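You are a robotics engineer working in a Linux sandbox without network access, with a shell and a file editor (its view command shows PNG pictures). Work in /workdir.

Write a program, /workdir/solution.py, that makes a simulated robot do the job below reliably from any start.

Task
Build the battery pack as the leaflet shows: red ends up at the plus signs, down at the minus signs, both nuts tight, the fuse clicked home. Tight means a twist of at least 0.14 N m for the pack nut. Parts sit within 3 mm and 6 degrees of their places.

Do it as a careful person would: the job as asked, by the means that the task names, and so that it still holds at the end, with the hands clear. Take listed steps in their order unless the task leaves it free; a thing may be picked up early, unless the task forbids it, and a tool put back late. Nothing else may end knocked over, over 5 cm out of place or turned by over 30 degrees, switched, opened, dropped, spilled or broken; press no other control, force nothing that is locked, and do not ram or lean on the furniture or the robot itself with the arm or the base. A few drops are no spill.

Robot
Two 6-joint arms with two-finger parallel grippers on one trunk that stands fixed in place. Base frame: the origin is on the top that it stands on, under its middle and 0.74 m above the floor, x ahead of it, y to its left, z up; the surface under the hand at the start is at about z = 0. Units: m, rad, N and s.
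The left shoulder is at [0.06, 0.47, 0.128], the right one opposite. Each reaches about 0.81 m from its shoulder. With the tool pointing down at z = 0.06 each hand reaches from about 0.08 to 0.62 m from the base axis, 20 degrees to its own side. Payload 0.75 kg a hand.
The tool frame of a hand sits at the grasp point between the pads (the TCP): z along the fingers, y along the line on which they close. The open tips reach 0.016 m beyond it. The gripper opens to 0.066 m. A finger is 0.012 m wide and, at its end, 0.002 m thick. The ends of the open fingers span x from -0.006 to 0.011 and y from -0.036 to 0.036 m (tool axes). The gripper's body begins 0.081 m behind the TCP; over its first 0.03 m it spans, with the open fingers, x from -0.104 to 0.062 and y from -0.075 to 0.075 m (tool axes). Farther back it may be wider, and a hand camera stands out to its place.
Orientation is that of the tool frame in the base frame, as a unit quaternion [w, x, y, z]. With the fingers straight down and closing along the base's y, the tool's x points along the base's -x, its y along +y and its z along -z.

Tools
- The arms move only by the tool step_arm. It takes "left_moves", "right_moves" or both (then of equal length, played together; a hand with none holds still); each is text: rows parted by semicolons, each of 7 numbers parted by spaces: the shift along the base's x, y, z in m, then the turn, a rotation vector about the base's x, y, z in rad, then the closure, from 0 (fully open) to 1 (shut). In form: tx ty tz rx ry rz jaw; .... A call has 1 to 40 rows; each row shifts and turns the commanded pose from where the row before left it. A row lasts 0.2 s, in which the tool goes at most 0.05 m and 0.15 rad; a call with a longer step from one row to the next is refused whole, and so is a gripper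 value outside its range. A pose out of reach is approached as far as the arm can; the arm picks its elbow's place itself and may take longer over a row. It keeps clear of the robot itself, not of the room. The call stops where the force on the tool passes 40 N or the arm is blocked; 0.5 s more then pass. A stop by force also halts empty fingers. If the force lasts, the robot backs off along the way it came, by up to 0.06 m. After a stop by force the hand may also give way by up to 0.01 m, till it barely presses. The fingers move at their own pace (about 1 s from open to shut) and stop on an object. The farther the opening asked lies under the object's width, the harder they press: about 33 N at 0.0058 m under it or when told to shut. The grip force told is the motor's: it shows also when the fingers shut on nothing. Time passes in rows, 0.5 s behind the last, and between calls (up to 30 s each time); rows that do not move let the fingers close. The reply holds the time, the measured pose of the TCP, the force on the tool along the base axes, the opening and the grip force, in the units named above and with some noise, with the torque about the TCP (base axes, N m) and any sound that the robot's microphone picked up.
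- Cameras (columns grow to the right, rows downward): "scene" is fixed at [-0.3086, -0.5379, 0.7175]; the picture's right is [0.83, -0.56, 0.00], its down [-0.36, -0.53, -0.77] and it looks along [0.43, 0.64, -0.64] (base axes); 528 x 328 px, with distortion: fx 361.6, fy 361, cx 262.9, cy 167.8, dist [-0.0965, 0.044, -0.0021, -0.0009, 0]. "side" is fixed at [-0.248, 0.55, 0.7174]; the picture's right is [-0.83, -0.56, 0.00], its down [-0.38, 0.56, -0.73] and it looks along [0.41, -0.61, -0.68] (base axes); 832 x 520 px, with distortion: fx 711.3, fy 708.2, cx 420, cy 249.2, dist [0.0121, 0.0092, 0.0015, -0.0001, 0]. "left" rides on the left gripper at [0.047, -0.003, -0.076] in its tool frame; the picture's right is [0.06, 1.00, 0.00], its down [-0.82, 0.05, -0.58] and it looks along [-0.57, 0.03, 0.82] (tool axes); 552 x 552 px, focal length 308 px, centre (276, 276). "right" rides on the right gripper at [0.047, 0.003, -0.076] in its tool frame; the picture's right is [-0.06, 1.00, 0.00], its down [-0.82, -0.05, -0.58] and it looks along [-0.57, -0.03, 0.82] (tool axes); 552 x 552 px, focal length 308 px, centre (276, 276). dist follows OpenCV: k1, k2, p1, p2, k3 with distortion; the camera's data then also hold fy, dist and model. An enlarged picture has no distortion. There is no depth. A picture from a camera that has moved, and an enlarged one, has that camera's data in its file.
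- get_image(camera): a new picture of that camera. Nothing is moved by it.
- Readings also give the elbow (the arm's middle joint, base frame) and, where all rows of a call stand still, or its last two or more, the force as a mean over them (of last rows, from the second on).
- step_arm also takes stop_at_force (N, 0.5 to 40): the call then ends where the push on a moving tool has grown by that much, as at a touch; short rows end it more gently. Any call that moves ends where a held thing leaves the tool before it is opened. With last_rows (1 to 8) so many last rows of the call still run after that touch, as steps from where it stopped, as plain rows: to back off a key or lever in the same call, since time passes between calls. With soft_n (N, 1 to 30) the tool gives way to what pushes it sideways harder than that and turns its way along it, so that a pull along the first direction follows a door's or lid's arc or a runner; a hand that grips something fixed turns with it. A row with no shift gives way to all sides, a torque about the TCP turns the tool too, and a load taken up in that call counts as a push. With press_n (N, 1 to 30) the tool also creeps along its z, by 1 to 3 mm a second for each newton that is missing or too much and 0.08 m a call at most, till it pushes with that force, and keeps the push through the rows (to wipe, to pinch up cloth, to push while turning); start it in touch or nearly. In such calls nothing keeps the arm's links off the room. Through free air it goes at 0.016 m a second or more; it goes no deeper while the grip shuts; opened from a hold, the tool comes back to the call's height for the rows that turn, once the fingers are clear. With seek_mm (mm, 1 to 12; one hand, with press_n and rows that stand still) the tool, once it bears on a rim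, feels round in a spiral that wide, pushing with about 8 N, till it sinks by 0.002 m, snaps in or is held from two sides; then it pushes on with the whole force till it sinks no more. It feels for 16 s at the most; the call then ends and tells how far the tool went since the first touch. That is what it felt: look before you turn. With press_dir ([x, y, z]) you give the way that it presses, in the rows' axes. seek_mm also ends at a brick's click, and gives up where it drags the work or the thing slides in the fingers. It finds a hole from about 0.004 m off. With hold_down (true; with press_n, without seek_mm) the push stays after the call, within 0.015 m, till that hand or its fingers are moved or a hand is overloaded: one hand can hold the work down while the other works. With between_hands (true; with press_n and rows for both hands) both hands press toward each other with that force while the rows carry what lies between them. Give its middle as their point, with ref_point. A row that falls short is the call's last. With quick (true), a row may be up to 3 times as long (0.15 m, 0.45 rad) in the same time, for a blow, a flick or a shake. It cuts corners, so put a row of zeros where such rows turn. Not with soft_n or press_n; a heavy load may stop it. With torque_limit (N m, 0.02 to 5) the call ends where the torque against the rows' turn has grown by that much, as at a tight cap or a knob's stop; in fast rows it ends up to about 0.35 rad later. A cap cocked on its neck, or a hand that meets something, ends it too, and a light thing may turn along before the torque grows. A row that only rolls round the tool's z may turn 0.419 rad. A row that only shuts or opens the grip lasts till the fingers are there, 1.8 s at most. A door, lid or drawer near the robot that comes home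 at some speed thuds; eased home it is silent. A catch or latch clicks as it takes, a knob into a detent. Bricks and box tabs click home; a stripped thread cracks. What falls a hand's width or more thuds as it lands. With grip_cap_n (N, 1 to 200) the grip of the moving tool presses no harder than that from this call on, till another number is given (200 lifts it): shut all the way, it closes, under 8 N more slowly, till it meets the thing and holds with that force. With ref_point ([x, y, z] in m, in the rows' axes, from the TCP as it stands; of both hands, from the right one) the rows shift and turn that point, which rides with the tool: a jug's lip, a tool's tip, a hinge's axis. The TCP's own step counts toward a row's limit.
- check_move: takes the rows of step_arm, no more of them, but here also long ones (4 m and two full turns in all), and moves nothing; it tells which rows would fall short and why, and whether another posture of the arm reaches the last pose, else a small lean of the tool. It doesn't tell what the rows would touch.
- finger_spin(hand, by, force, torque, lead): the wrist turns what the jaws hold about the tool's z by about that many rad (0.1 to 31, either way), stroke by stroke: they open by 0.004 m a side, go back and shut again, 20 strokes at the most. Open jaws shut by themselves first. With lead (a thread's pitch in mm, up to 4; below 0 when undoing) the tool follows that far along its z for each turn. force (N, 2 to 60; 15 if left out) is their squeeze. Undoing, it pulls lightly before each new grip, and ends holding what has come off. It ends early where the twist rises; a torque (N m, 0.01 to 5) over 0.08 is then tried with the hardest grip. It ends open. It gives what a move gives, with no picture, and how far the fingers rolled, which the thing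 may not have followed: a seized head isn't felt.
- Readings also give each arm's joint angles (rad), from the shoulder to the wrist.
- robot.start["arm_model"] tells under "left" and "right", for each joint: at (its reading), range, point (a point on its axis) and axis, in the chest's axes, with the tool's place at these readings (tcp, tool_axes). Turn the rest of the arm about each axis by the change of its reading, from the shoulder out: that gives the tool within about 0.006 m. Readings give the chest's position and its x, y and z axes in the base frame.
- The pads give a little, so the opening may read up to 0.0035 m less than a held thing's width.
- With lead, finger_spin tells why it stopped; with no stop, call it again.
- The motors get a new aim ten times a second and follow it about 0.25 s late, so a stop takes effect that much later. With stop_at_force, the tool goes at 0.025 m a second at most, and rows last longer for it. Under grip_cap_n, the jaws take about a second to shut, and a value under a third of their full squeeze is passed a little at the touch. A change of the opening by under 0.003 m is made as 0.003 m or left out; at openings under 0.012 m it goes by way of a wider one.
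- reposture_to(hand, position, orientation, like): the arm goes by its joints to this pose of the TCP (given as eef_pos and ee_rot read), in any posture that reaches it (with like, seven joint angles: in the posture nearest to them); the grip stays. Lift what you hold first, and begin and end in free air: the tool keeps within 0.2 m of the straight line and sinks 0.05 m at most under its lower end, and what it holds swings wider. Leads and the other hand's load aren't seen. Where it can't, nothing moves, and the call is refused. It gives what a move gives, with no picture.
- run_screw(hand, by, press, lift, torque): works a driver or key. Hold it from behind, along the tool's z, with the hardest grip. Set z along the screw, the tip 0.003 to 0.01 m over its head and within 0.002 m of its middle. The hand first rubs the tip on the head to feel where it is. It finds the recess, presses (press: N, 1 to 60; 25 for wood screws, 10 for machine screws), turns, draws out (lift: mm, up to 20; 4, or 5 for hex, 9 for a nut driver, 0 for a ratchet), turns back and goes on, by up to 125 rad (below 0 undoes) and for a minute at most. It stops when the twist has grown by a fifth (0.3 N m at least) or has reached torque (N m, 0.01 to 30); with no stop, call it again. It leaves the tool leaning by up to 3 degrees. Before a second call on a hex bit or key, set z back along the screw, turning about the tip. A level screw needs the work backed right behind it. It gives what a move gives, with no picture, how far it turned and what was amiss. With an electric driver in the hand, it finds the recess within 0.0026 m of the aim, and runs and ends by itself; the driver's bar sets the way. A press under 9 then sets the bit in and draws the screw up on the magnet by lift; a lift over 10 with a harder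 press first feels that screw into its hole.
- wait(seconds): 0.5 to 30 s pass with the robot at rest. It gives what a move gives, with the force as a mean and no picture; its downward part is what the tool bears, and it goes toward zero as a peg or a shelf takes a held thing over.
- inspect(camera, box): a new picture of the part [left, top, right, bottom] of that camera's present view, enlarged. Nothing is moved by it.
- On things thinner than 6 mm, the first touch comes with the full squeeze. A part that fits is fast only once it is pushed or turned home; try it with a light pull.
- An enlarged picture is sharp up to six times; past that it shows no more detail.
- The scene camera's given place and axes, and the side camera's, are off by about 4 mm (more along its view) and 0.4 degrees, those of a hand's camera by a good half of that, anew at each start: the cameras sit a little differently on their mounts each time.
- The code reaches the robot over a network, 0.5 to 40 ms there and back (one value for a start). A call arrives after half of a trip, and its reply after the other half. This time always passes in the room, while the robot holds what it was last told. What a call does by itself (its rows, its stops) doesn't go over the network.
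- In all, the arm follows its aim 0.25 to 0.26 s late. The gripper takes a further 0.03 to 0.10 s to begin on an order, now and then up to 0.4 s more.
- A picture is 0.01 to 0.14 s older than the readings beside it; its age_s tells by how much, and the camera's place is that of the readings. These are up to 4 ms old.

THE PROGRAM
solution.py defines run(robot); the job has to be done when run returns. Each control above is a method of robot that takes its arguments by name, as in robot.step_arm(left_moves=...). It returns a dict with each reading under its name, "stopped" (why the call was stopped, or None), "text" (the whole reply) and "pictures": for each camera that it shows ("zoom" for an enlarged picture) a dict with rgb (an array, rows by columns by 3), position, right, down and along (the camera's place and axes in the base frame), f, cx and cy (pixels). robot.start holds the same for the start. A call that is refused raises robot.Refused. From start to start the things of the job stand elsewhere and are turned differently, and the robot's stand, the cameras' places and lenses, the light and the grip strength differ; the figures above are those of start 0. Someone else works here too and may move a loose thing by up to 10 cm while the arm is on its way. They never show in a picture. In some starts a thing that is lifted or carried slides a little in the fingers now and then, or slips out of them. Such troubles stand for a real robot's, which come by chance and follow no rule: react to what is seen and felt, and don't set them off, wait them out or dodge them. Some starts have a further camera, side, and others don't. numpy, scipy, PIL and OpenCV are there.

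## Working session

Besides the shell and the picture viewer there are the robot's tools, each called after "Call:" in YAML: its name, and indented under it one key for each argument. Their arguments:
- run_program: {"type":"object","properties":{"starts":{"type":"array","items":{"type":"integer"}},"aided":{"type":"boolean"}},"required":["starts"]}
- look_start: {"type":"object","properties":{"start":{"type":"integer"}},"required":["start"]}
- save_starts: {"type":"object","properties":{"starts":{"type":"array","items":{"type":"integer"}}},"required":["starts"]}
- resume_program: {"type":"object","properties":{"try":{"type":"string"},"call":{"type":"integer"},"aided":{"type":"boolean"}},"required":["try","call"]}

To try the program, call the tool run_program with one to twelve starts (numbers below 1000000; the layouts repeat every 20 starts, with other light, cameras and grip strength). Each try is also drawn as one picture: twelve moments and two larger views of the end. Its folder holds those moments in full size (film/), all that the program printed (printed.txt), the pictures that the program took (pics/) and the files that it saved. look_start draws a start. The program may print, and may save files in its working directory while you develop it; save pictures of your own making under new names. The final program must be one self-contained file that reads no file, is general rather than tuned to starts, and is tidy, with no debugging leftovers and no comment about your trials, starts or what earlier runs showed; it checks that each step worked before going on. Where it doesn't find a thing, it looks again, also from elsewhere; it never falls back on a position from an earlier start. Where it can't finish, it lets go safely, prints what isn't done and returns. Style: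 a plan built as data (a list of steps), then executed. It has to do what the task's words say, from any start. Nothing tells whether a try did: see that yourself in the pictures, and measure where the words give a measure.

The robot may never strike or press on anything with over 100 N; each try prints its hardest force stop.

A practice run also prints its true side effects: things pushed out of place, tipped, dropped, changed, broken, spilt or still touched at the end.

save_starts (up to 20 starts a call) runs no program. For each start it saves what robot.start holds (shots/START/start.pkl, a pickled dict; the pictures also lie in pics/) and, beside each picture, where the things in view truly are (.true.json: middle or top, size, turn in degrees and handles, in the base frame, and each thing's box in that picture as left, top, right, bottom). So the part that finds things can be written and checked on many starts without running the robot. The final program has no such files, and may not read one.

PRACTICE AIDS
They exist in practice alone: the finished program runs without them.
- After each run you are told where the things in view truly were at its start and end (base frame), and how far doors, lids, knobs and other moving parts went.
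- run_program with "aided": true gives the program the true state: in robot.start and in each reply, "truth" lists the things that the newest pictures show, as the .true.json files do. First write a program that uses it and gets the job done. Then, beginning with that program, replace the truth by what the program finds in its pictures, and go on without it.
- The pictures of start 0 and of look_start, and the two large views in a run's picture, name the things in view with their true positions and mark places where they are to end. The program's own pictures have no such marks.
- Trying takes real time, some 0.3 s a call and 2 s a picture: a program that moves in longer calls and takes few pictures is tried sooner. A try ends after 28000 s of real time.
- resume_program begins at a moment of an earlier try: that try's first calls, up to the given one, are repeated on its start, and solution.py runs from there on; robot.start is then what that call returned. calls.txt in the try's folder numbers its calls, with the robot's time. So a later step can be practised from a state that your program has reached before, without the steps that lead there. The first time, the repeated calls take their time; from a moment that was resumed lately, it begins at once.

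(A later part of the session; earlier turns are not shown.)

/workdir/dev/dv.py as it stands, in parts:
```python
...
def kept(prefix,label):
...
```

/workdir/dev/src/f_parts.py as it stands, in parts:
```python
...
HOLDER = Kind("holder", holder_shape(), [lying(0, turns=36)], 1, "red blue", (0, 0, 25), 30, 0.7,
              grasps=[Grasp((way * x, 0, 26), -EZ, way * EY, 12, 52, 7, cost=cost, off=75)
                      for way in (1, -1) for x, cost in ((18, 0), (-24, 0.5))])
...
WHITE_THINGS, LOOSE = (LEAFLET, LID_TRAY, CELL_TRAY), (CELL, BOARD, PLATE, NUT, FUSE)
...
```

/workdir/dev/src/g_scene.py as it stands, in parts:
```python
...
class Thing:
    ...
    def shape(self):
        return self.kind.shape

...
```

```bash
cd /workdir/dev; for s in 20 31; do echo "--- $s"; awk '/step 17/{f=1} f' ../runs/030_start$s/trace.txt | grep -v "steer\|white" | grep -v "try \(holder\|cell\|board\|plate\|nut\)" | cut -c1-230 | head -70; done
```

```text
--- 20
[858  1613] ==== step 17 push in the fuse
[858  1613] pick fuse right [  68.46 -246.98   23.85] yaw -90.049
[861  1621]   sight fuse 1.0 66 moved [-0.31  0.51 -1.67 -0.51 -0.65 -1.16] [  68.15 -246.48   22.18]
[866  1627]   closed on fuse right 0.004 [ 0.4   1.23 -0.67  0.3  -0.05 -0.34]
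[867  1629] FORCED SLIP fuse [  67.09 -245.31   53.88]
[869  1632] TROUBLE the fuse slipped out of the fingers
[881  1648]   try fuse False 0.0 [180. 115.] 0.417 34 [  65.38 -279.39   23.88] 1.0
[881  1648]   try fuse True 0.0 [180. 115.] 0.425 64 [  74.14 -275.28    4.12] -0.064
[881  1648]   try fuse True 0.026 [153. 167.] 0.619 49 [121.44  56.56  50.41] 0.828
[881  1648] holder to [150.   0.] -96.878 from [140.47  18.95] -111.878
[881  1648] pick holder left [140.47  18.95  -0.16] yaw 68.122
[884  1665]   sight holder 0.885 261 moved [ 0.11  1.02 -0.26  0.19 -0.18  0.28] [140.58  19.96  -0.42]
[889  1673]   closed on holder left 0.052 [ 0.56 -0.17 -0.16  0.07 -0.11  0.1 ]
[895  1683]   sight holder 0.885 261 moved [ 0.07  0.05 -0.54  0.26  0.   -0.13] [150.07   0.05  -0.54]
[897  1686]   sight holder 0.907 322 moved [-0.06 -0.52  0.44 -0.2   0.16 -0.15] [150.01  -0.47  -0.1 ]
[898  1686]   sight fuse 0.667 44 moved [19.61 -1.8   0.45 -1.49 -0.14 -1.03] [161.    -1.26 104.38]
[898  1686]   seated [19.61 -1.8   0.45 -1.49 -0.14 -1.03]
[900  1689]   examine fuse None [121.44  56.56  50.41] [ 0.31 -0.47  0.83] [('e fuse', [65, -279, 17], 94.0, 120)]
[900  1689] TROUBLE the fuse is not where it was
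[912  1706]   try fuse False 0.0 [ 92. 164.] 0.535 42 [126.08 -22.52  23.95] 1.0
[912  1706]   try fuse False 0.0 [180. 114.] 0.446 36 [  65.53 -279.32   23.94] 1.0
[912  1706]   try fuse False 0.0 [499. 206.] 0.391 33 [192.23 104.6   24.09] 1.0
[912  1706]   try fuse False 0.0 [463. 156.] 0.388 32 [134.15  30.41  23.97] 1.0
[912  1706]   try fuse True 0.0 [ 92. 164.] 0.486 66 [132.21 -32.84   4.42] -0.145
[912  1706]   try fuse True 0.0 [180. 114.] 0.438 60 [  69.14 -279.79    3.47] -0.15
[912  1706]   try fuse True 0.0 [499. 206.] 0.424 57 [188.13 100.42  26.47] 0.84
[912  1706]   try fuse True 0.0 [463. 156.] 0.52 68 [127.59  34.03   2.28] -0.0
[916  1721]   sight holder 0.928 347 moved [-0.25  0.12  1.08  0.03 -0.04  0.03] [149.93  -0.59  -0.38]
[917  1721]   sight fuse 0.667 44 moved [14.   -0.12 11.58  2.01  5.08  1.61] [155.45   0.43 115.23]
[917  1721]   seated [14.   -0.12 11.58  2.01  5.08  1.61]
[920  1730]   examine fuse None [126.08 -22.52  23.95] [-0.03 -0.01  1.  ] [('e fuse', [65, -279, 17], 94.0, 120)]
[920  1730] TROUBLE the fuse is not where it was
[932  1750]   try fuse False 0.0 [ 90. 155.] 0.52 41 [125.75 -21.58  23.95] 1.0
[932  1750]   try fuse False 0.0 [ 29. 185.] 0.405 34 [ 170.   -109.68   23.99] 1.0
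[932  1750]   try fuse False 0.0 [140. 173.] 0.594 46 [135.85  35.29  24.1 ] 1.0
[932  1750]   try fuse False 0.0 [180. 116.] 0.505 40 [  65.63 -279.2    23.87] 0.999
[932  1750]   try fuse False 0.0 [502. 208.] 0.405 34 [193.25 105.69  24.01] 1.0
[932  1750]   try fuse False 0.0 [515. 197.] 0.405 34 [185.19 109.86  23.98] 1.0
[932  1750]   try fuse False 0.0 [460. 164.] 0.609 47 [136.91  29.23  24.06] 1.0
[932  1750]   try fuse True 0.0 [ 90. 155.] 0.503 68 [135.92 -27.22   6.44] -0.0
[932  1750]   try fuse True 0.0 [ 29. 185.] 0.683 52 [ 168.25 -120.19   12.04] 0.35
[932  1750]   try fuse True 0.0 [140. 173.] 0.461 61 [138.14  25.79   3.29] 0.0
[932  1750]   try fuse True 0.0 [180. 116.] 0.543 42 [  65.84 -279.1    11.8 ] -1.0
[932  1750]   try fuse True 0.0 [502. 208.] 0.548 44 [204.87 112.6    4.72] 0.721
[932  1750]   try fuse True 0.0 [515. 197.] 0.475 37 [192.38 107.47  12.71] -0.83
[932  1750]   try fuse True 0.0 [460. 164.] 0.668 51 [138.14  27.58  24.6 ] 0.939
[936  1771]   sight holder 0.935 347 moved [ 0.28  0.68  1.05  0.04 -0.04  0.05] [150.32  -0.47  -0.5 ]
[937  1771]   sight fuse 0.667 44 moved [14.01  0.08 11.43  1.8   5.04  1.58] [155.85   0.75 114.97]
[937  1771]   seated [14.01  0.08 11.43  1.8   5.04  1.58]
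[940  1779]   examine fuse None [ 168.25 -120.19   12.04] [-0.8  -0.49  0.35] [('e fuse', [65, -279, 17], 94.0, 120)]
[940  1779] TROUBLE the fuse is not where it was
[952  1796]   try fuse False 0.0 [ 33. 190.] 0.362 31 [ 170.29 -109.78   24.  ] 1.0
[952  1796]   try fuse False 0.0 [181. 116.] 0.402 33 [  65.34 -279.28   23.96] 1.0
[952  1796]   try fuse False 0.0 [457. 159.] 0.388 32 [132.36  26.76  24.04] 1.0
[952  1796]   try fuse False 0.0 [503. 209.] 0.462 38 [192.78 104.82  23.95] 1.0
[952  1796]   try fuse False 0.0 [505. 201.] 0.391 33 [188.84 102.64  24.14] 1.0
[952  1796]   try fuse True 0.0 [ 33. 190.] 0.634 50 [ 170.69 -109.61   24.41] 0.918
[952  1796]   try fuse True 0.0 [181. 116.] 0.543 42 [  65.45 -279.34   11.88] -1.0
[952  1796]   try fuse True 0.0 [457. 159.] 0.491 66 [140.16  41.75   3.47] -0.0
[952  1796]   try fuse True 0.0 [503. 209.] 0.549 43 [192.83 104.97  23.86] 1.0
[952  1796]   try fuse True 0.0 [505. 201.] 0.424 57 [188.61 103.01  24.5 ] 0.942
[956  1817]   sight holder 0.933 332 moved [ 0.2   0.04  1.08 -0.   -0.08  0.05] [150.27  -0.52  -0.3 ]
[957  1817]   sight fuse 0.439 29 moved [-11.41  -2.89  -4.34  -0.4   -3.54   0.9 ] [130.29  -2.28  99.39]
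[959  1821]   examine fuse None [192.83 104.97  23.86] [-0. -0.  1.] [('e fuse', [65, -279, 17], 94.0, 120)]
[959  1821] TROUBLE the fuse is not where it was
[973  1843]   try fuse False 0.0 [ 26. 186.] 0.405 34 [ 170.48 -110.01   23.95] 1.0
[973  1843]   try fuse False 0.0 [180. 117.] 0.359 30 [  65.44 -279.23   23.98] 1.0
[973  1843]   try fuse False 0.0 [462. 157.] 0.388 32 [134.51  29.64  23.99] 1.0
[973  1843]   try fuse False 0.0 [500. 208.] 0.433 36 [193.31 104.62  23.93] 1.0
[973  1843]   try fuse False 0.0 [456. 159.] 0.476 38 [130.79  28.83  23.93] 1.0
--- 31
[804  1499] ==== step 17 push in the fuse
[804  1499] pick fuse right [ 221.6  -276.8    23.85] yaw -92.26
[806  1503]   sight fuse 0.924 61 moved [-0.44  2.02 -1.62 -0.6  -0.49 -0.55] [ 221.16 -274.78   22.23]
[810  1509]   closed on fuse right 0.004 [ 0.95  0.18  0.91  0.61 -0.11 -0.12]
[812  1513] FORCED SLIP fuse [ 226.43 -180.76  107.09]
[814  1515] TROUBLE the fuse slipped out of the fingers
[826  1532]   try fuse False 0.0 [208. 251.] 0.505 40 [ 233.   -279.78   24.  ] 1.0
[826  1532]   try fuse True 0.0 [208. 251.] 0.847 63 [ 232.18 -279.77   22.61] 0.695
[829  1548]   sight holder 0.637 246 moved [-0.09  0.96 -0.39 -0.    0.31 -0.03] [247.83   9.25  -0.41]
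[830  1548]   sight fuse 0.273 18 moved [-1.48 -3.68 -0.57 -0.    0.04  0.05] [247.11  -2.92 103.05]
[832  1553]   examine fuse None [ 232.18 -279.77   22.61] [ 0.51 -0.51  0.7 ] [('e fuse', [224, -276, 14], -22.0, 90)]
[832  1553] TROUBLE the fuse is not where it was
[844  1572]   try fuse False 0.0 [207. 251.] 0.49 39 [ 233.27 -279.38   23.98] 1.0
[844  1572]   try fuse True 0.0 [207. 251.] 0.877 65 [ 239.78 -287.73    1.67] 0.428
[846  1584]   sight holder 0.799 310 moved [-0.15  0.71 -0.56  0.08  0.    0.32] [247.97   8.76  -0.53]
[847  1584]   sight fuse 0.47 31 moved [ -1.6  -10.24  -2.75   1.56  -0.48  -0.03] [246.82  -9.4  100.81]
[850  1592]   examine fuse 0.579 [ 231.27 -284.17    2.6 ] [ 0.01  0.   -1.  ] [('e fuse', [224, -276, 14], -22.0, 90)]
[850  1592] TROUBLE no fuse can be picked up
[862  1613]   try fuse False 0.0 [208. 251.] 0.505 40 [ 228.05 -273.48   24.02] 1.0
[862  1613]   try fuse True 0.0 [208. 251.] 0.847 63 [ 234.66 -281.2    18.65] 0.699
[864  1624]   sight holder 0.798 313 moved [-0.46  0.54 -0.48  0.03  0.03  0.36] [247.92   8.61  -0.6 ]
[865  1624]   sight fuse 0.439 29 moved [ -3.33 -10.73   2.57   2.15   0.16  -0.24] [245.1   -9.96 106.06]
[868  1632]   examine fuse 0.528 [ 229.84 -277.15    5.94] [-0.01 -0.   -1.  ] [('e fuse', [224, -276, 14], -22.0, 90)]
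[868  1632] TROUBLE no fuse can be picked up
[880  1654]   try fuse False 0.0 [209. 251.] 0.461 37 [ 228.57 -273.86   24.07] 1.0
[880  1654]   try fuse True 0.0 [209. 251.] 0.817 61 [ 245.54 -290.85   -8.45] 0.464
[883  1664]   sight holder 0.656 236 moved [-0.58  1.55 -0.44  0.02  0.09  0.02] [247.47   9.34  -0.37]
[884  1664]   sight fuse 0.273 18 moved [-0.83 -1.   -0.31  0.01 -0.09 -0.2 ] [247.02  -0.04 103.37]
[886  1669]   examine fuse 0.594 [ 230.54 -282.51   17.44] [0. 0. 1.] [('e fuse', [224, -276, 14], -22.0, 90)]
[886  1669] pick fuse right [ 230.54 -282.51   17.44] yaw 95.425
[888  1673]   sight fuse 0.682 45 moved [-0.58  0.87 -0.44  0.31  0.26 -1.49] [ 229.96 -281.64   16.99]
[894  1682]   closed on fuse right 0.004 [ 2.61 -0.57 -1.75  0.11 -0.59  0.17]
[897  1690]   in hand fuse 0.75 15 off [-0.4  -0.11  0.56 -0.01 -0.51 -0.06] 0.004
[898  1690]   sight holder 0.489 139 moved [ 0.62 -0.6   0.15 -0.09 -0.05 -0.18] [248.09   8.74  -0.22]
[900  1694]   in hand fuse 0.773 17 off [ 0.16  0.   -0.12  0.05 -0.05 -0.04] 0.004
[901  1694]   sight holder 0.631 154 moved [-0.16  0.43 -0.06  0.41 -0.01  0.18] [247.93   9.17  -0.28]
[901  1694]   views differ [-0.15 -0.32 -0.12  0.41 -0.01  0.18]
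[913  1710]   over [-0.39  0.41  0.06 -0.06  0.1   0.03]
[914  1711]   entered [ 1.21  0.47  2.    0.09 -0.24  0.01]
[914  1711] [('holder', [242, 8, 47], 1.0, 0), ('e fuse', [234, 0, 104], -9.0, 85)]
[915  1713]    press 15 None F [-0.6, -1.2, 8.0] w 0.004 tip [  0.57 -11.21  97.53] lean [-0.95 -1.35] lag [ 0.04 -0.05  0.31 -0.13  0.06  0.01]
[916  1714]    press 19 None F [2.7, 6.2, 16.5] w 0.004 tip [  0.57 -11.34  97.52] lean [-0.96 -1.34] lag [ 0.04  0.42  0.55 -0.17  0.07  0.09]
[917  1716]    press 23 None F [3.6, 10.1, 20.8] w 0.004 tip [  0.53 -11.41  97.55] lean [-0.85 -1.34] lag [ 0.    0.91  0.76 -0.1   0.11  0.07]
[918  1718]    press 27 None F [3.1, 6.9, 23.1] w 0.004 tip [  0.52 -11.6   97.46] lean [-0.84 -1.28] lag [ 0.01  1.44  0.88 -0.14  0.24  0.08]
[919  1719]    press 31 None F [4.8, 10.6, 27.5] w 0.004 tip [  0.43 -11.94  97.24] lean [-0.85 -1.31] lag [ 0.02  1.93  1.05 -0.17  0.26 -0.04]
[920  1721]    press 35 None F [1.0, 1.3, 25.0] w 0.004 tip [  0.53 -12.16  96.98] lean [-0.81 -1.31] lag [ 0.02  2.41  1.23 -0.16  0.33 -0.03]
[921  1722]    press 39 None F [2.8, 5.3, 30.5] w 0.004 tip [  1.07 -12.12  95.89] lean [-0.74 -1.26] lag [ 0.06  2.81  1.37 -0.15  0.55 -0.06]
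[922  1723]    >> step_arm stopped in row 4 (right hand): the force on the tool passed its limit at 40 N (the readings are from after the stop); the commanded pose is now the measured one ['stops so far: 1, the hardest at 40 N', '
[922  1723]    press 43 stopped in row 4 (right hand): the force on the tool passed its limit at 40 N (the readings are from after the stop); the commanded pose is now the measured one F [0.5, 2.1, 2.0] w 0.004 tip [  1.   -12.01 
[923  1725]    >> step_arm None ['stops so far: 1, the hardest at 40 N']
[923  1725]    eased F [1.5, 4.0, 8.4] w 0.004 tip [  0.9  -12.85  95.45] lean [-0.86 -1.35] lag [-0.01 -1.01  0.08  0.06 -0.23 -0.01]
[924  1725] [('holder', [242, 8, 47], 1.0, 0), ('e fuse', [233, -4, 101], -111.0, 90)]
[925  1726]    >> step_arm None ['stops so far: 1, the hardest at 40 N']
[926  1727]    >> step_arm None ['stops so far: 1, the hardest at 40 N']
[927  1729]    >> step_arm None ['stops so far: 1, the hardest at 40 N']
[928  1729]   sight holder 0.682 227 moved [-0.56 -0.72  0.03 -0.21  0.28  0.01] [247.37   8.45  -0.25]
[928  1729]   sight fuse 0.712 47 moved [-2.2  -3.94  0.28  1.35  0.36 -2.12] [245.96  -4.08 104.06]
[928  1729]   seated [-2.2  -3.94  0.28  1.35  0.36 -2.12]
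[928  1729] TROUBLE the fuse does not sit
[929  1732]    >> step_arm None ['stops so far: 1, the hardest at 40 N']
[930  1733]    >> step_arm None ['stops so far: 1, the hardest at 40 N']
[931  1734]    >> step_arm None ['stops so far: 1, the hardest at 40 N']
[932  1738]    >> step_arm None ['stops so far: 1, the hardest at 40 N']
[933  1740]    >> step_arm None ['stops so far: 1, the hardest at 40 N']
[935  1743]    >> step_arm None ['stops so far: 1, the hardest at 40 N']
[937  1746]    >> step_arm None ['stops so far: 1, the hardest at 40 N']
[939  1748]    >> step_arm None ['stops so far: 1, the hardest at 40 N']
[941  1754]    >> step_arm None ['stops so far: 1, the hardest at 40 N']
[942  1758]    >> step_arm None ['stops so far: 1, the hardest at 40 N']
[943  1758]   sight holder 0.759 277 moved [-0.17  1.59 -0.26  0.43  0.05  0.19] [248.16   8.93  -0.49]
```

```bash
cd /workdir/dev; cat > t71.py <<'E'
from dv import *
V=[]
for run,label,lo,hi in eval(sys.argv[1]):
    V+=[v for v in kept(run,label) if lo<=v.n<=hi]
K={k.name:k for k in (HOLDER,*LOOSE)}; out=[]
for v in V:
    im=v.rgb.astype(np.uint8)[:,:,::-1].copy(); w=int(sys.argv[3]) if len(sys.argv)>3 else 380; k=w/im.shape[0]; im=cv2.resize(im,(w,w),interpolation=cv2.INTER_AREA)
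    for T,(P,px,n,f) in v.rec['items']:
        for p,ff in zip(px,f): cv2.circle(im,tuple(((p+.5)*k*16-8).astype(int)),12,(0,255,255) if abs(ff)<1 else (255,0,255),-1,cv2.LINE_AA,4)
    for c,t in(((0,0,0),3),((0,255,255),1)): cv2.putText(im,f"{v.name[4:]} {v.n} {v.label}",(3,14),0,.5,c,t)
    out.append(im)
cols=int(sys.argv[2]) if len(sys.argv)>2 else 5
while len(out)%cols: out.append(0*out[0])
cv2.imwrite('t.png',np.vstack([np.hstack(out[i:i+cols]) for i in range(0,len(out),cols)]))
E
python t71.py "[('030_start20','survey',881,881),('030_start20','sight fuse',898,917),('030_start31','examine|sight fuse|in hand',830,930)]" 6 320
```

```text
(no output)
```

View /workdir/dev/t.png

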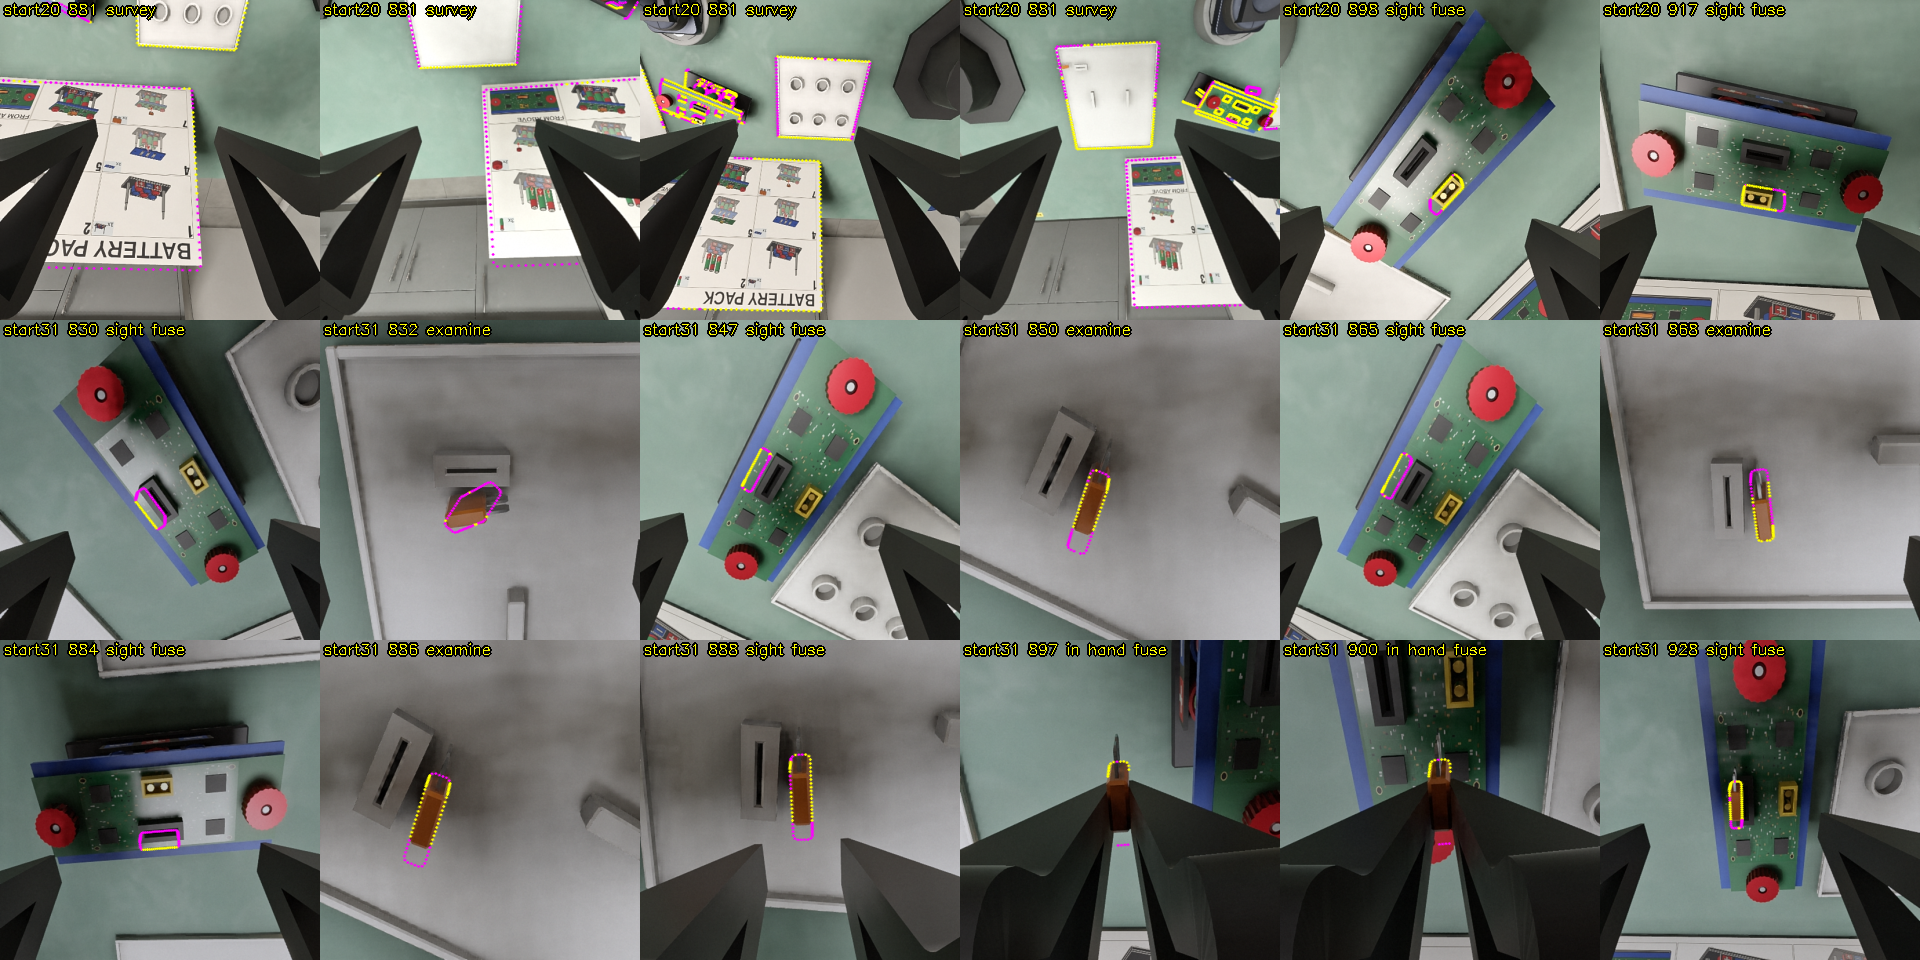

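```bash
cd /workdir/dev; ls; wc -l src/*; cat build.py
```

```text
board_obs.pkl
build.py
calls.py
dv.py
e1.py
e10.py
e11.py
e12.py
e13.py
e14.py
e2.py
e3.py
e4.py
e5.py
e6.py
e7.py
e8.py
e9.py
ed.py
grav.txt
hold_obs.pkl
hook.py
kin.py
lag.pkl
lib0.py
lib1.py
m_scene0.jpg
m_scene1.jpg
m_side0.jpg
m_side1.jpg
mont.py
p1.py
p2.py
p3.py
p4.py
p5.py
p6.py
p7.py
r1.pkl
r34.pkl
r4.pkl
r7.pkl
rel.py
show.py
src
src_027
src_v1
st.py
t.png
t1.py
t10.py
t11.py
t12.py
t13.py
t14.py
t15.py
t16.py
t17.py
t18.py
t19.py
t2.png
t2.py
t20.py
t21.py
t22.py
t23.py
t24.py
t25.py
t26.py
t27.py
t28.py
t3.png
t3.py
t30.py
t31.py
t32.py
t33.py
t34.py
t35.py
t36.py
t37.py
t38.py
t4.py
t40.py
t41.py
t42.py
t43.py
t44.py
t45.py
t46.py
t47.py
t48.py
t49.py
t5.py
t50.py
t51.py
t52.py
t53.py
t54.py
t55.py
t56.py
t57.py
t58.py
t59.py
t6.py
t60.py
t61.py
t62.py
t63.py
t64.py
t65.py
t66.py
t67.py
t68.py
t69.py
t7.py
t70.py
t71.py
t8.py
t9.py
tile.py
tr.py
tri.py
v.py
x_a.py
x_b.py
x_drop.py
x_nut.py
x_slip.py
x_step.py
   112 src/a_geom.py
   223 src/b_shape.py
   161 src/c_fit.py
   126 src/d_body.py
   343 src/e_arm.py
   169 src/f_parts.py
   205 src/g_scene.py
   241 src/h_work.py
   357 src/i_hands.py
   268 src/j_job.py
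  2205 total
import glob,sys,re,os,pickle,base64
# build.py [extra.py ...] [final] [last=N] [from=RUN:STEP]
here=os.path.dirname(os.path.abspath(__file__))
final='final' in sys.argv; opt=dict(a.split('=') for a in sys.argv[1:] if '=' in a)
parts=[open(f).read().strip('\n') for f in sorted(glob.glob(here+'/src/*.py'))]+[open(here+'/'+f).read() for f in sys.argv[1:] if f.endswith('.py')]
s='\n\n\n'.join(parts)+'\n'
if final: s=''.join(l for l in s.splitlines(True) if not l.rstrip().endswith('#dev'))
else:
    R=None
    if 'from' in opt:
        run,step=opt['from'].split(':'); d=sorted(glob.glob(here+'/../runs/'+run+'*'))[0]; n,data=pickle.load(open(d+'/log.pkl','rb'))['states'][int(step)]; R=(n,base64.b64encode(data).decode()); print('resume',os.path.basename(d),'call',n)
    s+=open(here+'/hook.py').read()+f"LAST={opt.get('last')}\nRESUME={R!r}\n"
compile(s,'solution.py','exec'); open(here+'/../solution.py','w').write(s); print(len(s.splitlines()),'lines')
```

```bash
cd /workdir/dev; cat src/j_job.py
```

```text
# ---------------------------------------------------------------- the job

CELL_SEATS = [Seat(CELL, (x, y, 42), np.eye(3) if is_plus(x, y) else OVER, 20, (0, 3, 6), 0.6, leeway=8) for x, y in SOCKETS]
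PLATE_SEAT = Seat(PLATE, (0, 0, 78.3), depth=20.5, posts=POSTS)
BOARD_SEAT = Seat(BOARD, (0, 0, 82), depth=15, posts=POSTS)
NUT_SEATS = [Seat(NUT, (x, y, 95), depth=12, drops=(5.5,), posts=[(x, y)]) for x, y in POSTS]
FUSE_SEAT = Seat(FUSE, (0, -9, 104), depth=6.5, drops=(5.5,))

SPINNING = grasps_over_end(0, -1, 9, 20, 4, 0)
TWISTING = grasps_over_end(0, -1, 10, 20, 4, 2.5)
STEADYING = [Grasp((0, 0, -4), spin @ about_y(lean * DEG) @ -EZ, way * spin @ EY, 4.5, 20, 6)
             for spin in around(12) for lean in (40, 55) for way in (1, -1)]
LIGHT_HOLD = 0.0173
# One hand alone spins a nut only part of the way (rad), since a nut that meets the board drags the pack along.
LEAD, FREE_SPIN, WHOLE_SPIN, LONG_STROKE = 0.8 * MM / (2 * np.pi), 26, 46, 4.7
TWIST_IDLE, TWIST_NEEDED, TWIST_AIMED, WRIST_FRICTION = 0.055, 0.14, 0.2, 0.035
# Twisting ends after so many strokes over such a twist; in the end the fingers slip on the nut.
TWISTS_ENOUGH = ((1, TWIST_AIMED), (3, 0.175), (7, TWIST_NEEDED), (16, TWIST_IDLE))


class Job(Handler):
    """The steps of the leaflet."""

    def __init__(self, robot):
        super().__init__(robot)
        self.spun = dict.fromkeys(NUT_SEATS, 0.0)

    def prepare(self):
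        self.survey(CELL, PLATE, BOARD, FUSE)

    def awkwardness(self, T):
        """How far the holder's posts would be from where both arms work well: too far off, or too near the trunk."""
        posts = apply(T, [(x * MM, y * MM, 0) for x, y in POSTS])
        spans = [norm((post - arm.chain.shoulder)[:2]) for post in posts for arm in self.arms]
        return max(0.0, max(spans) - 0.53, 0.14 - posts[:, 0].min())

    def place_holder(self, tolerance=0.0):
        """Set the holder where both hands reach all of it."""
        holder = self.holder
        if self.awkwardness(holder.pose) <= tolerance:
            return
        spots = [flat(x, y, 0, yaw_of(holder.pose) + turn * DEG) for x in np.arange(0.13, 0.32, 0.01)
                 for y in np.arange(-0.05, 0.05, 0.01) for turn in range(-90, 91, 15)]
        spots.sort(key=lambda T: 10 * self.awkwardness(T) + norm(gap_between(holder.pose, T) * (1, 1, 1, 0, 0, 0.06)))
        picks = self.picks([holder])
        for T in spots:
            if self.scene.distance(apply(raised(T, 0.005), HOLDER.skin) , [holder]).min() < 0.004:
                continue
            for _, _, arm, grasp in picks:
                if all(arm.chain.solve(backed(T @ grasp.pose, back)) is not None for back in (0, grasp.stand_off + 0.015)) \
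                        and self.room(arm, T @ grasp.pose, grasp.opening, [holder]) > 0:
                    trace("holder to", T[:2, 3] / MM, yaw_of(T) / DEG, "from", holder.pose[:2, 3] / MM, yaw_of(holder.pose) / DEG)  #dev
                    self.pick(holder, arm, grasp)
                    return self.set_down(arm, T)
        raise Trouble("there is no room for the holder")

    def reaches(self, arm, T, grasps, roll=0.0):
        """The grasps of a thing at T that an arm reaches, with its wrist best at this roll: (cost, grasp), the best first."""
        ways = []
        for grasp in grasps:
            qs = [arm.chain.solve(backed(T @ grasp.pose, back)) for back in (0, STAND_OFF)]
            if all(q is not None for q in qs):
                ways.append((arm.chain.strain(qs[1]) + 0.2 * (abs(qs[1][3]) + abs(arm.chain.sign * qs[1][5] + roll)) + self.whim(), grasp))
        return sorted(ways, key=lambda way: way[0])

    def nut_in(self, seat):
        """The nut in a seat, as far down its post as it has been spun."""
        nut = Thing(NUT)
        nut.pose = raised(self.holder.pose @ seat.pose, max(0.0, 0.005 - LEAD * self.spun[seat]))
        return nut

    def centre_on(self, arm, nut, grasp):
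        """Look at a nut between the open fingers, and bring them evenly round it again."""
        self.sight(arm, nut, reach=0.005)
        goal = pose(apply(nut.pose, grasp.pose[:3, 3]), swing(arm.tool[:3, 2], -EZ) @ arm.tool[:3, :3])
        self.settle(arm, goal, (0, 0, TIP), within((0.8, 0.8, 1.2), (1.5, 1.5, 5)), 3)

    def spin(self, arm, nut, grasp, stroke, step):
        """One stroke on a nut with a light hold, which ends where the twist grows; tells how far it went."""
        start, tool = arm.rolled, arm.tool
        stopped = self.roll(arm, LIGHT_HOLD, stroke, step, torque_limit=0.07)
        turned = arm.rolled - start if stopped else stroke
        if stopped:
            self.set_jaw(arm, 0.04)
            self.straight(arm, raised(arm.tool, STAND_OFF))
            self.travel(arm, raised(tool, STAND_OFF), grasp.opening, make_way=False)
            self.move_in(arm, nut, grasp)
        else:
            self.roll(arm, grasp.opening, -stroke)
            self.centre_on(arm, nut, grasp)
        trace("  stroke", turned, stopped and stopped[:70], (nut.pose[2, 3] - 0.095) / MM, truly(self, "nut", "holder"))  #dev
        return turned

    def run_down(self, seat):
        """Spin a nut most of the way down its post."""
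        nut = self.nut_in(seat)
        ways = [(cost, arm, grasp) for arm in self.arms for cost, grasp in self.reaches(arm, nut.pose, SPINNING, -LONG_STROKE / 2)]
        if not ways:
            raise Trouble("the nut is out of reach")
        _, arm, grasp = min(ways, key=lambda way: way[0] + 10 * norm((way[1].tool - nut.pose)[:3, 3]))
        self.rest(self.other(arm))
        self.travel(arm, backed(nut.pose @ grasp.pose, STAND_OFF), grasp.opening)
        self.move_in(arm, nut, grasp)
        top, before = nut.pose[2, 3], self.spun[seat]
        for _ in range(10):
            if self.spun[seat] < FREE_SPIN:
                self.spun[seat] += self.spin(arm, nut, grasp, LONG_STROKE / 2 - arm.rolled, 0.4)
        self.straight(arm, raised(arm.tool, STAND_OFF))
        if top - nut.pose[2, 3] < LEAD * (self.spun[seat] - before) - 0.0027:
            self.spun[seat] = before
            raise Trouble("the nut does not run down")
        self.look_at_pack(arm)

    def twosome(self, nut, held):
        """Which hand turns a nut, how and by what stroke, and how the other one steadies the pack by the nut that is held."""
        holds = {arm: [(cost, hold) for cost, hold in self.reaches(arm, held, STEADYING)
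                       if all(self.room(arm, backed(held @ hold.pose, back), hold.opening) > 0 for back in (0, STAND_OFF))]
                 for arm in self.arms}
        for stroke, least in ((2.0, 0.025), (2.0, 0.012), (1.2, 0.012), (0.7, 0.012), (0.7, TRAVEL_ROOM)):
            swept = [flat(0, 0, -back, turn) for back in (0, STAND_OFF) for turn in np.linspace(0, stroke, 5)]
            ways = [(cost + extra, arm, grasp, hold) for arm in self.arms
                    for cost, grasp in self.reaches(arm, nut, TWISTING, -stroke / 2)
                    if stroke - arm.chain.sign * arm.chain.solve(nut @ grasp.pose)[5] < HIGHEST[5] - 0.15
                    for extra, hold in holds[self.other(arm)]]
            for _, arm, grasp, hold in sorted(ways, key=lambda way: way[0]):
                helper, turning = Hand.at(hold.opening).shape, Hand.at(grasp.opening).skin[::3]
                if all(helper.distance(apply(inv(held @ hold.pose) @ nut @ grasp.pose @ T, turning)).min() > least for T in swept):
                    trace("  twosome", stroke, least, arm.side, arm.chain.solve(nut @ grasp.pose) / DEG, self.other(arm).chain.solve(held @ hold.pose) / DEG)  #dev
                    return arm, grasp, stroke, hold
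        raise Trouble("the hands do not both reach the pack")

    def twist(self, arm, grasp):
        """One short, hard stroke on a nut; tells the highest twist (N m) that it took, as a mean of three readings."""
        self.set_jaw(arm, 0)
        if not self.holds(arm, grasp):
            raise Trouble("the fingers missed the nut")
        start, felt = arm.tool, []
        for _ in range(7):
            self.roll(arm, 0, 0.09, 0.05)
            felt.append(-arm.tool[:3, 2] @ self.reply[arm.side + "_torque"] - WRIST_FRICTION)
            strayed = norm((arm.tool - start)[:2, 3])
            trace("   twist", arm.rolled / DEG, "lag", -arm.chain.sign * (arm.aimed - arm.read)[5] / DEG, "T", felt[-1], "strayed", strayed / MM, arm.width, self.reply[arm.side + "_grasp_force"])  #dev
            if len(felt) > 2 and (np.mean(felt[-3:]) > TWIST_AIMED or strayed > 0.003):
                break
        self.roll(arm, grasp.opening, gap_between(arm.tool, start)[3:] @ start[:3, 2])
        return np.convolve(felt, np.ones(3) / 3, "valid").max()

    def tighten(self, seat, other_seat):
        """Turn a nut till it is tight, while the other hand keeps the pack from turning along."""
        nut, held = self.nut_in(seat), self.nut_in(other_seat)
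        arm, grasp, stroke, hold = self.twosome(nut.pose, held.pose)
        helper = self.other(arm)
        self.travel(helper, backed(held.pose @ hold.pose, STAND_OFF), hold.opening)
        self.move_in(helper, held, hold)
        self.set_jaw(helper, LIGHT_HOLD)
        self.travel(arm, backed(nut.pose @ grasp.pose, STAND_OFF), grasp.opening, make_way=False)
        self.move_in(arm, nut, grasp)
        twists, idle = [], self.spun[seat] < WHOLE_SPIN
        for _ in range(40):
            if idle:
                turned = self.spin(arm, nut, grasp, stroke, 0.25)
                self.spun[seat] += turned
                idle = turned == stroke and self.spun[seat] < WHOLE_SPIN
                continue
            twists.append(self.twist(arm, grasp))
            trace("  twists", np.array(twists), truly(self, "nut", "holder"))  #dev
            self.spun[seat] = WHOLE_SPIN if twists[-1] > 2 * TWIST_IDLE else self.spun[seat]
            if any(sum(twist > least for twist in twists) >= count for count, least in TWISTS_ENOUGH):
                break
            self.centre_on(arm, nut, grasp)
            idle = max(twists) < TWIST_IDLE
        self.straight(arm, raised(arm.tool, STAND_OFF))
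        self.set_jaw(helper, hold.opening)
        self.straight(helper, backed(helper.tool, STAND_OFF))
        self.rest(helper)
        self.look_at_pack(arm)
        if max(twists, default=0) < TWIST_NEEDED:
            raise Trouble("the nut does not get tight")

    def push_in(self, seat):
        """Bring the fuse and press it into its socket till it clicks."""
        if self.mishaps and self.is_in(seat):
            return
        arm = self.fetch(seat)
        for probe in PROBES - PROBES[0]:
            goal, _ = self.line_up(arm, seat)
            self.enter(arm, goal, seat, probe)
            trace(truly(self, "fuse", "holder"))  #dev
            if self.press(arm, range(15, 51, 4)) or arm.tool[2, 3] < goal[2, 3] + 0.002:
                self.view(arm); trace(truly(self, "fuse", "holder"))  #dev
                return self.leave(arm, seat)
            self.straight(arm, self.clear_over(arm, arm.tool))
        raise Trouble("the fuse does not click home")

    def finish(self):
        for arm in self.arms:
            self.rest(arm)

    def withdraw(self):
        """Let go of whatever is not being carried, and take both hands out of the way."""
        for arm in self.arms:
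            if arm.load is self.other(arm).load:
                arm.load = None
            if not arm.load:
                self.set_jaw(arm, min(OPENING, arm.width + 0.012))
        for arm in self.arms:
            ways = [backed(arm.tool, STAND_OFF), raised(arm.tool, STAND_OFF), shifted(arm.tool, STAND_OFF * (EX + EZ))]
            for goal in ways if arm.tool[2, 3] < 0.22 else ():
                with contextlib.suppress(Blocked):
                    self.straight(arm, goal)
                    break
        self.finish()

    def recover(self):
        """Get ready to try a step again: see where everything is now, and give up a grip that has failed twice."""
        self.withdraw()
        if self.scene.floor > 0:
            return
        self.survey()
        for arm in self.arms:
            if arm.load and (self.mishaps % 2 == 0 or arm.load.kind is not self.wanted):
                self.put_aside(arm)
        if self.mishaps % 2 and not any(arm.load for arm in self.arms):
            self.place_holder(0.012)

    def carry_out(self, words, step, *details):
        """Try a step till it works; tells whether it did."""
        self.wanted = details[0].kind if details else None
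        for self.mishaps in range(TRIES):
            try:
                if self.mishaps:
                    self.recover()
                step(self, *details)
                return True
            except Trouble as trouble:
                print(f"Trouble while trying to {words}: {trouble}.")
                trace("TROUBLE", trouble)  #dev
                pickle.dump(_LOG, open("log.pkl", "wb"))  #dev
        return False

    def give_up(self):
        """Put down what is held and take the hands away, as far as that goes."""
        for step in (self.withdraw, *(lambda arm=arm: arm.load and self.put_aside(arm) for arm in self.arms), self.finish):
            try:
                step()
            except Trouble as trouble:
                print(f"Trouble while giving up: {trouble}.")


TRIES = 7
PLAN = [("calibrate the arms", Job.calibrate), ("find the parts", Job.prepare), ("set the holder", Job.place_holder),
        *[("put in a cell", Job.slide_in, seat) for seat in CELL_SEATS],
        ("put on the contact plate", Job.slide_in, PLATE_SEAT), ("put on the board", Job.slide_in, BOARD_SEAT),
        *[step for seat in NUT_SEATS for step in (("put on a nut", Job.slide_in, seat), ("run a nut down", Job.run_down, seat))],
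        ("tighten the second nut", Job.tighten, *NUT_SEATS[::-1]), ("tighten the first nut", Job.tighten, *NUT_SEATS),
        ("push in the fuse", Job.push_in, FUSE_SEAT), ("take the hands away", Job.finish)]


def run(robot):
    job, first = resumed(robot)  #dev
    for number, step in list(enumerate(PLAN))[first:LAST]:
        checkpoint(job, number, step[0])  #dev
        if not job.carry_out(*step):
            job.give_up()
            print("Not done: " + "; ".join(words for words, *_ in PLAN[number:]) + ".")
            return
    checkpoint(job, number + 1, "end")  #dev
    print("The pack is built.")
```

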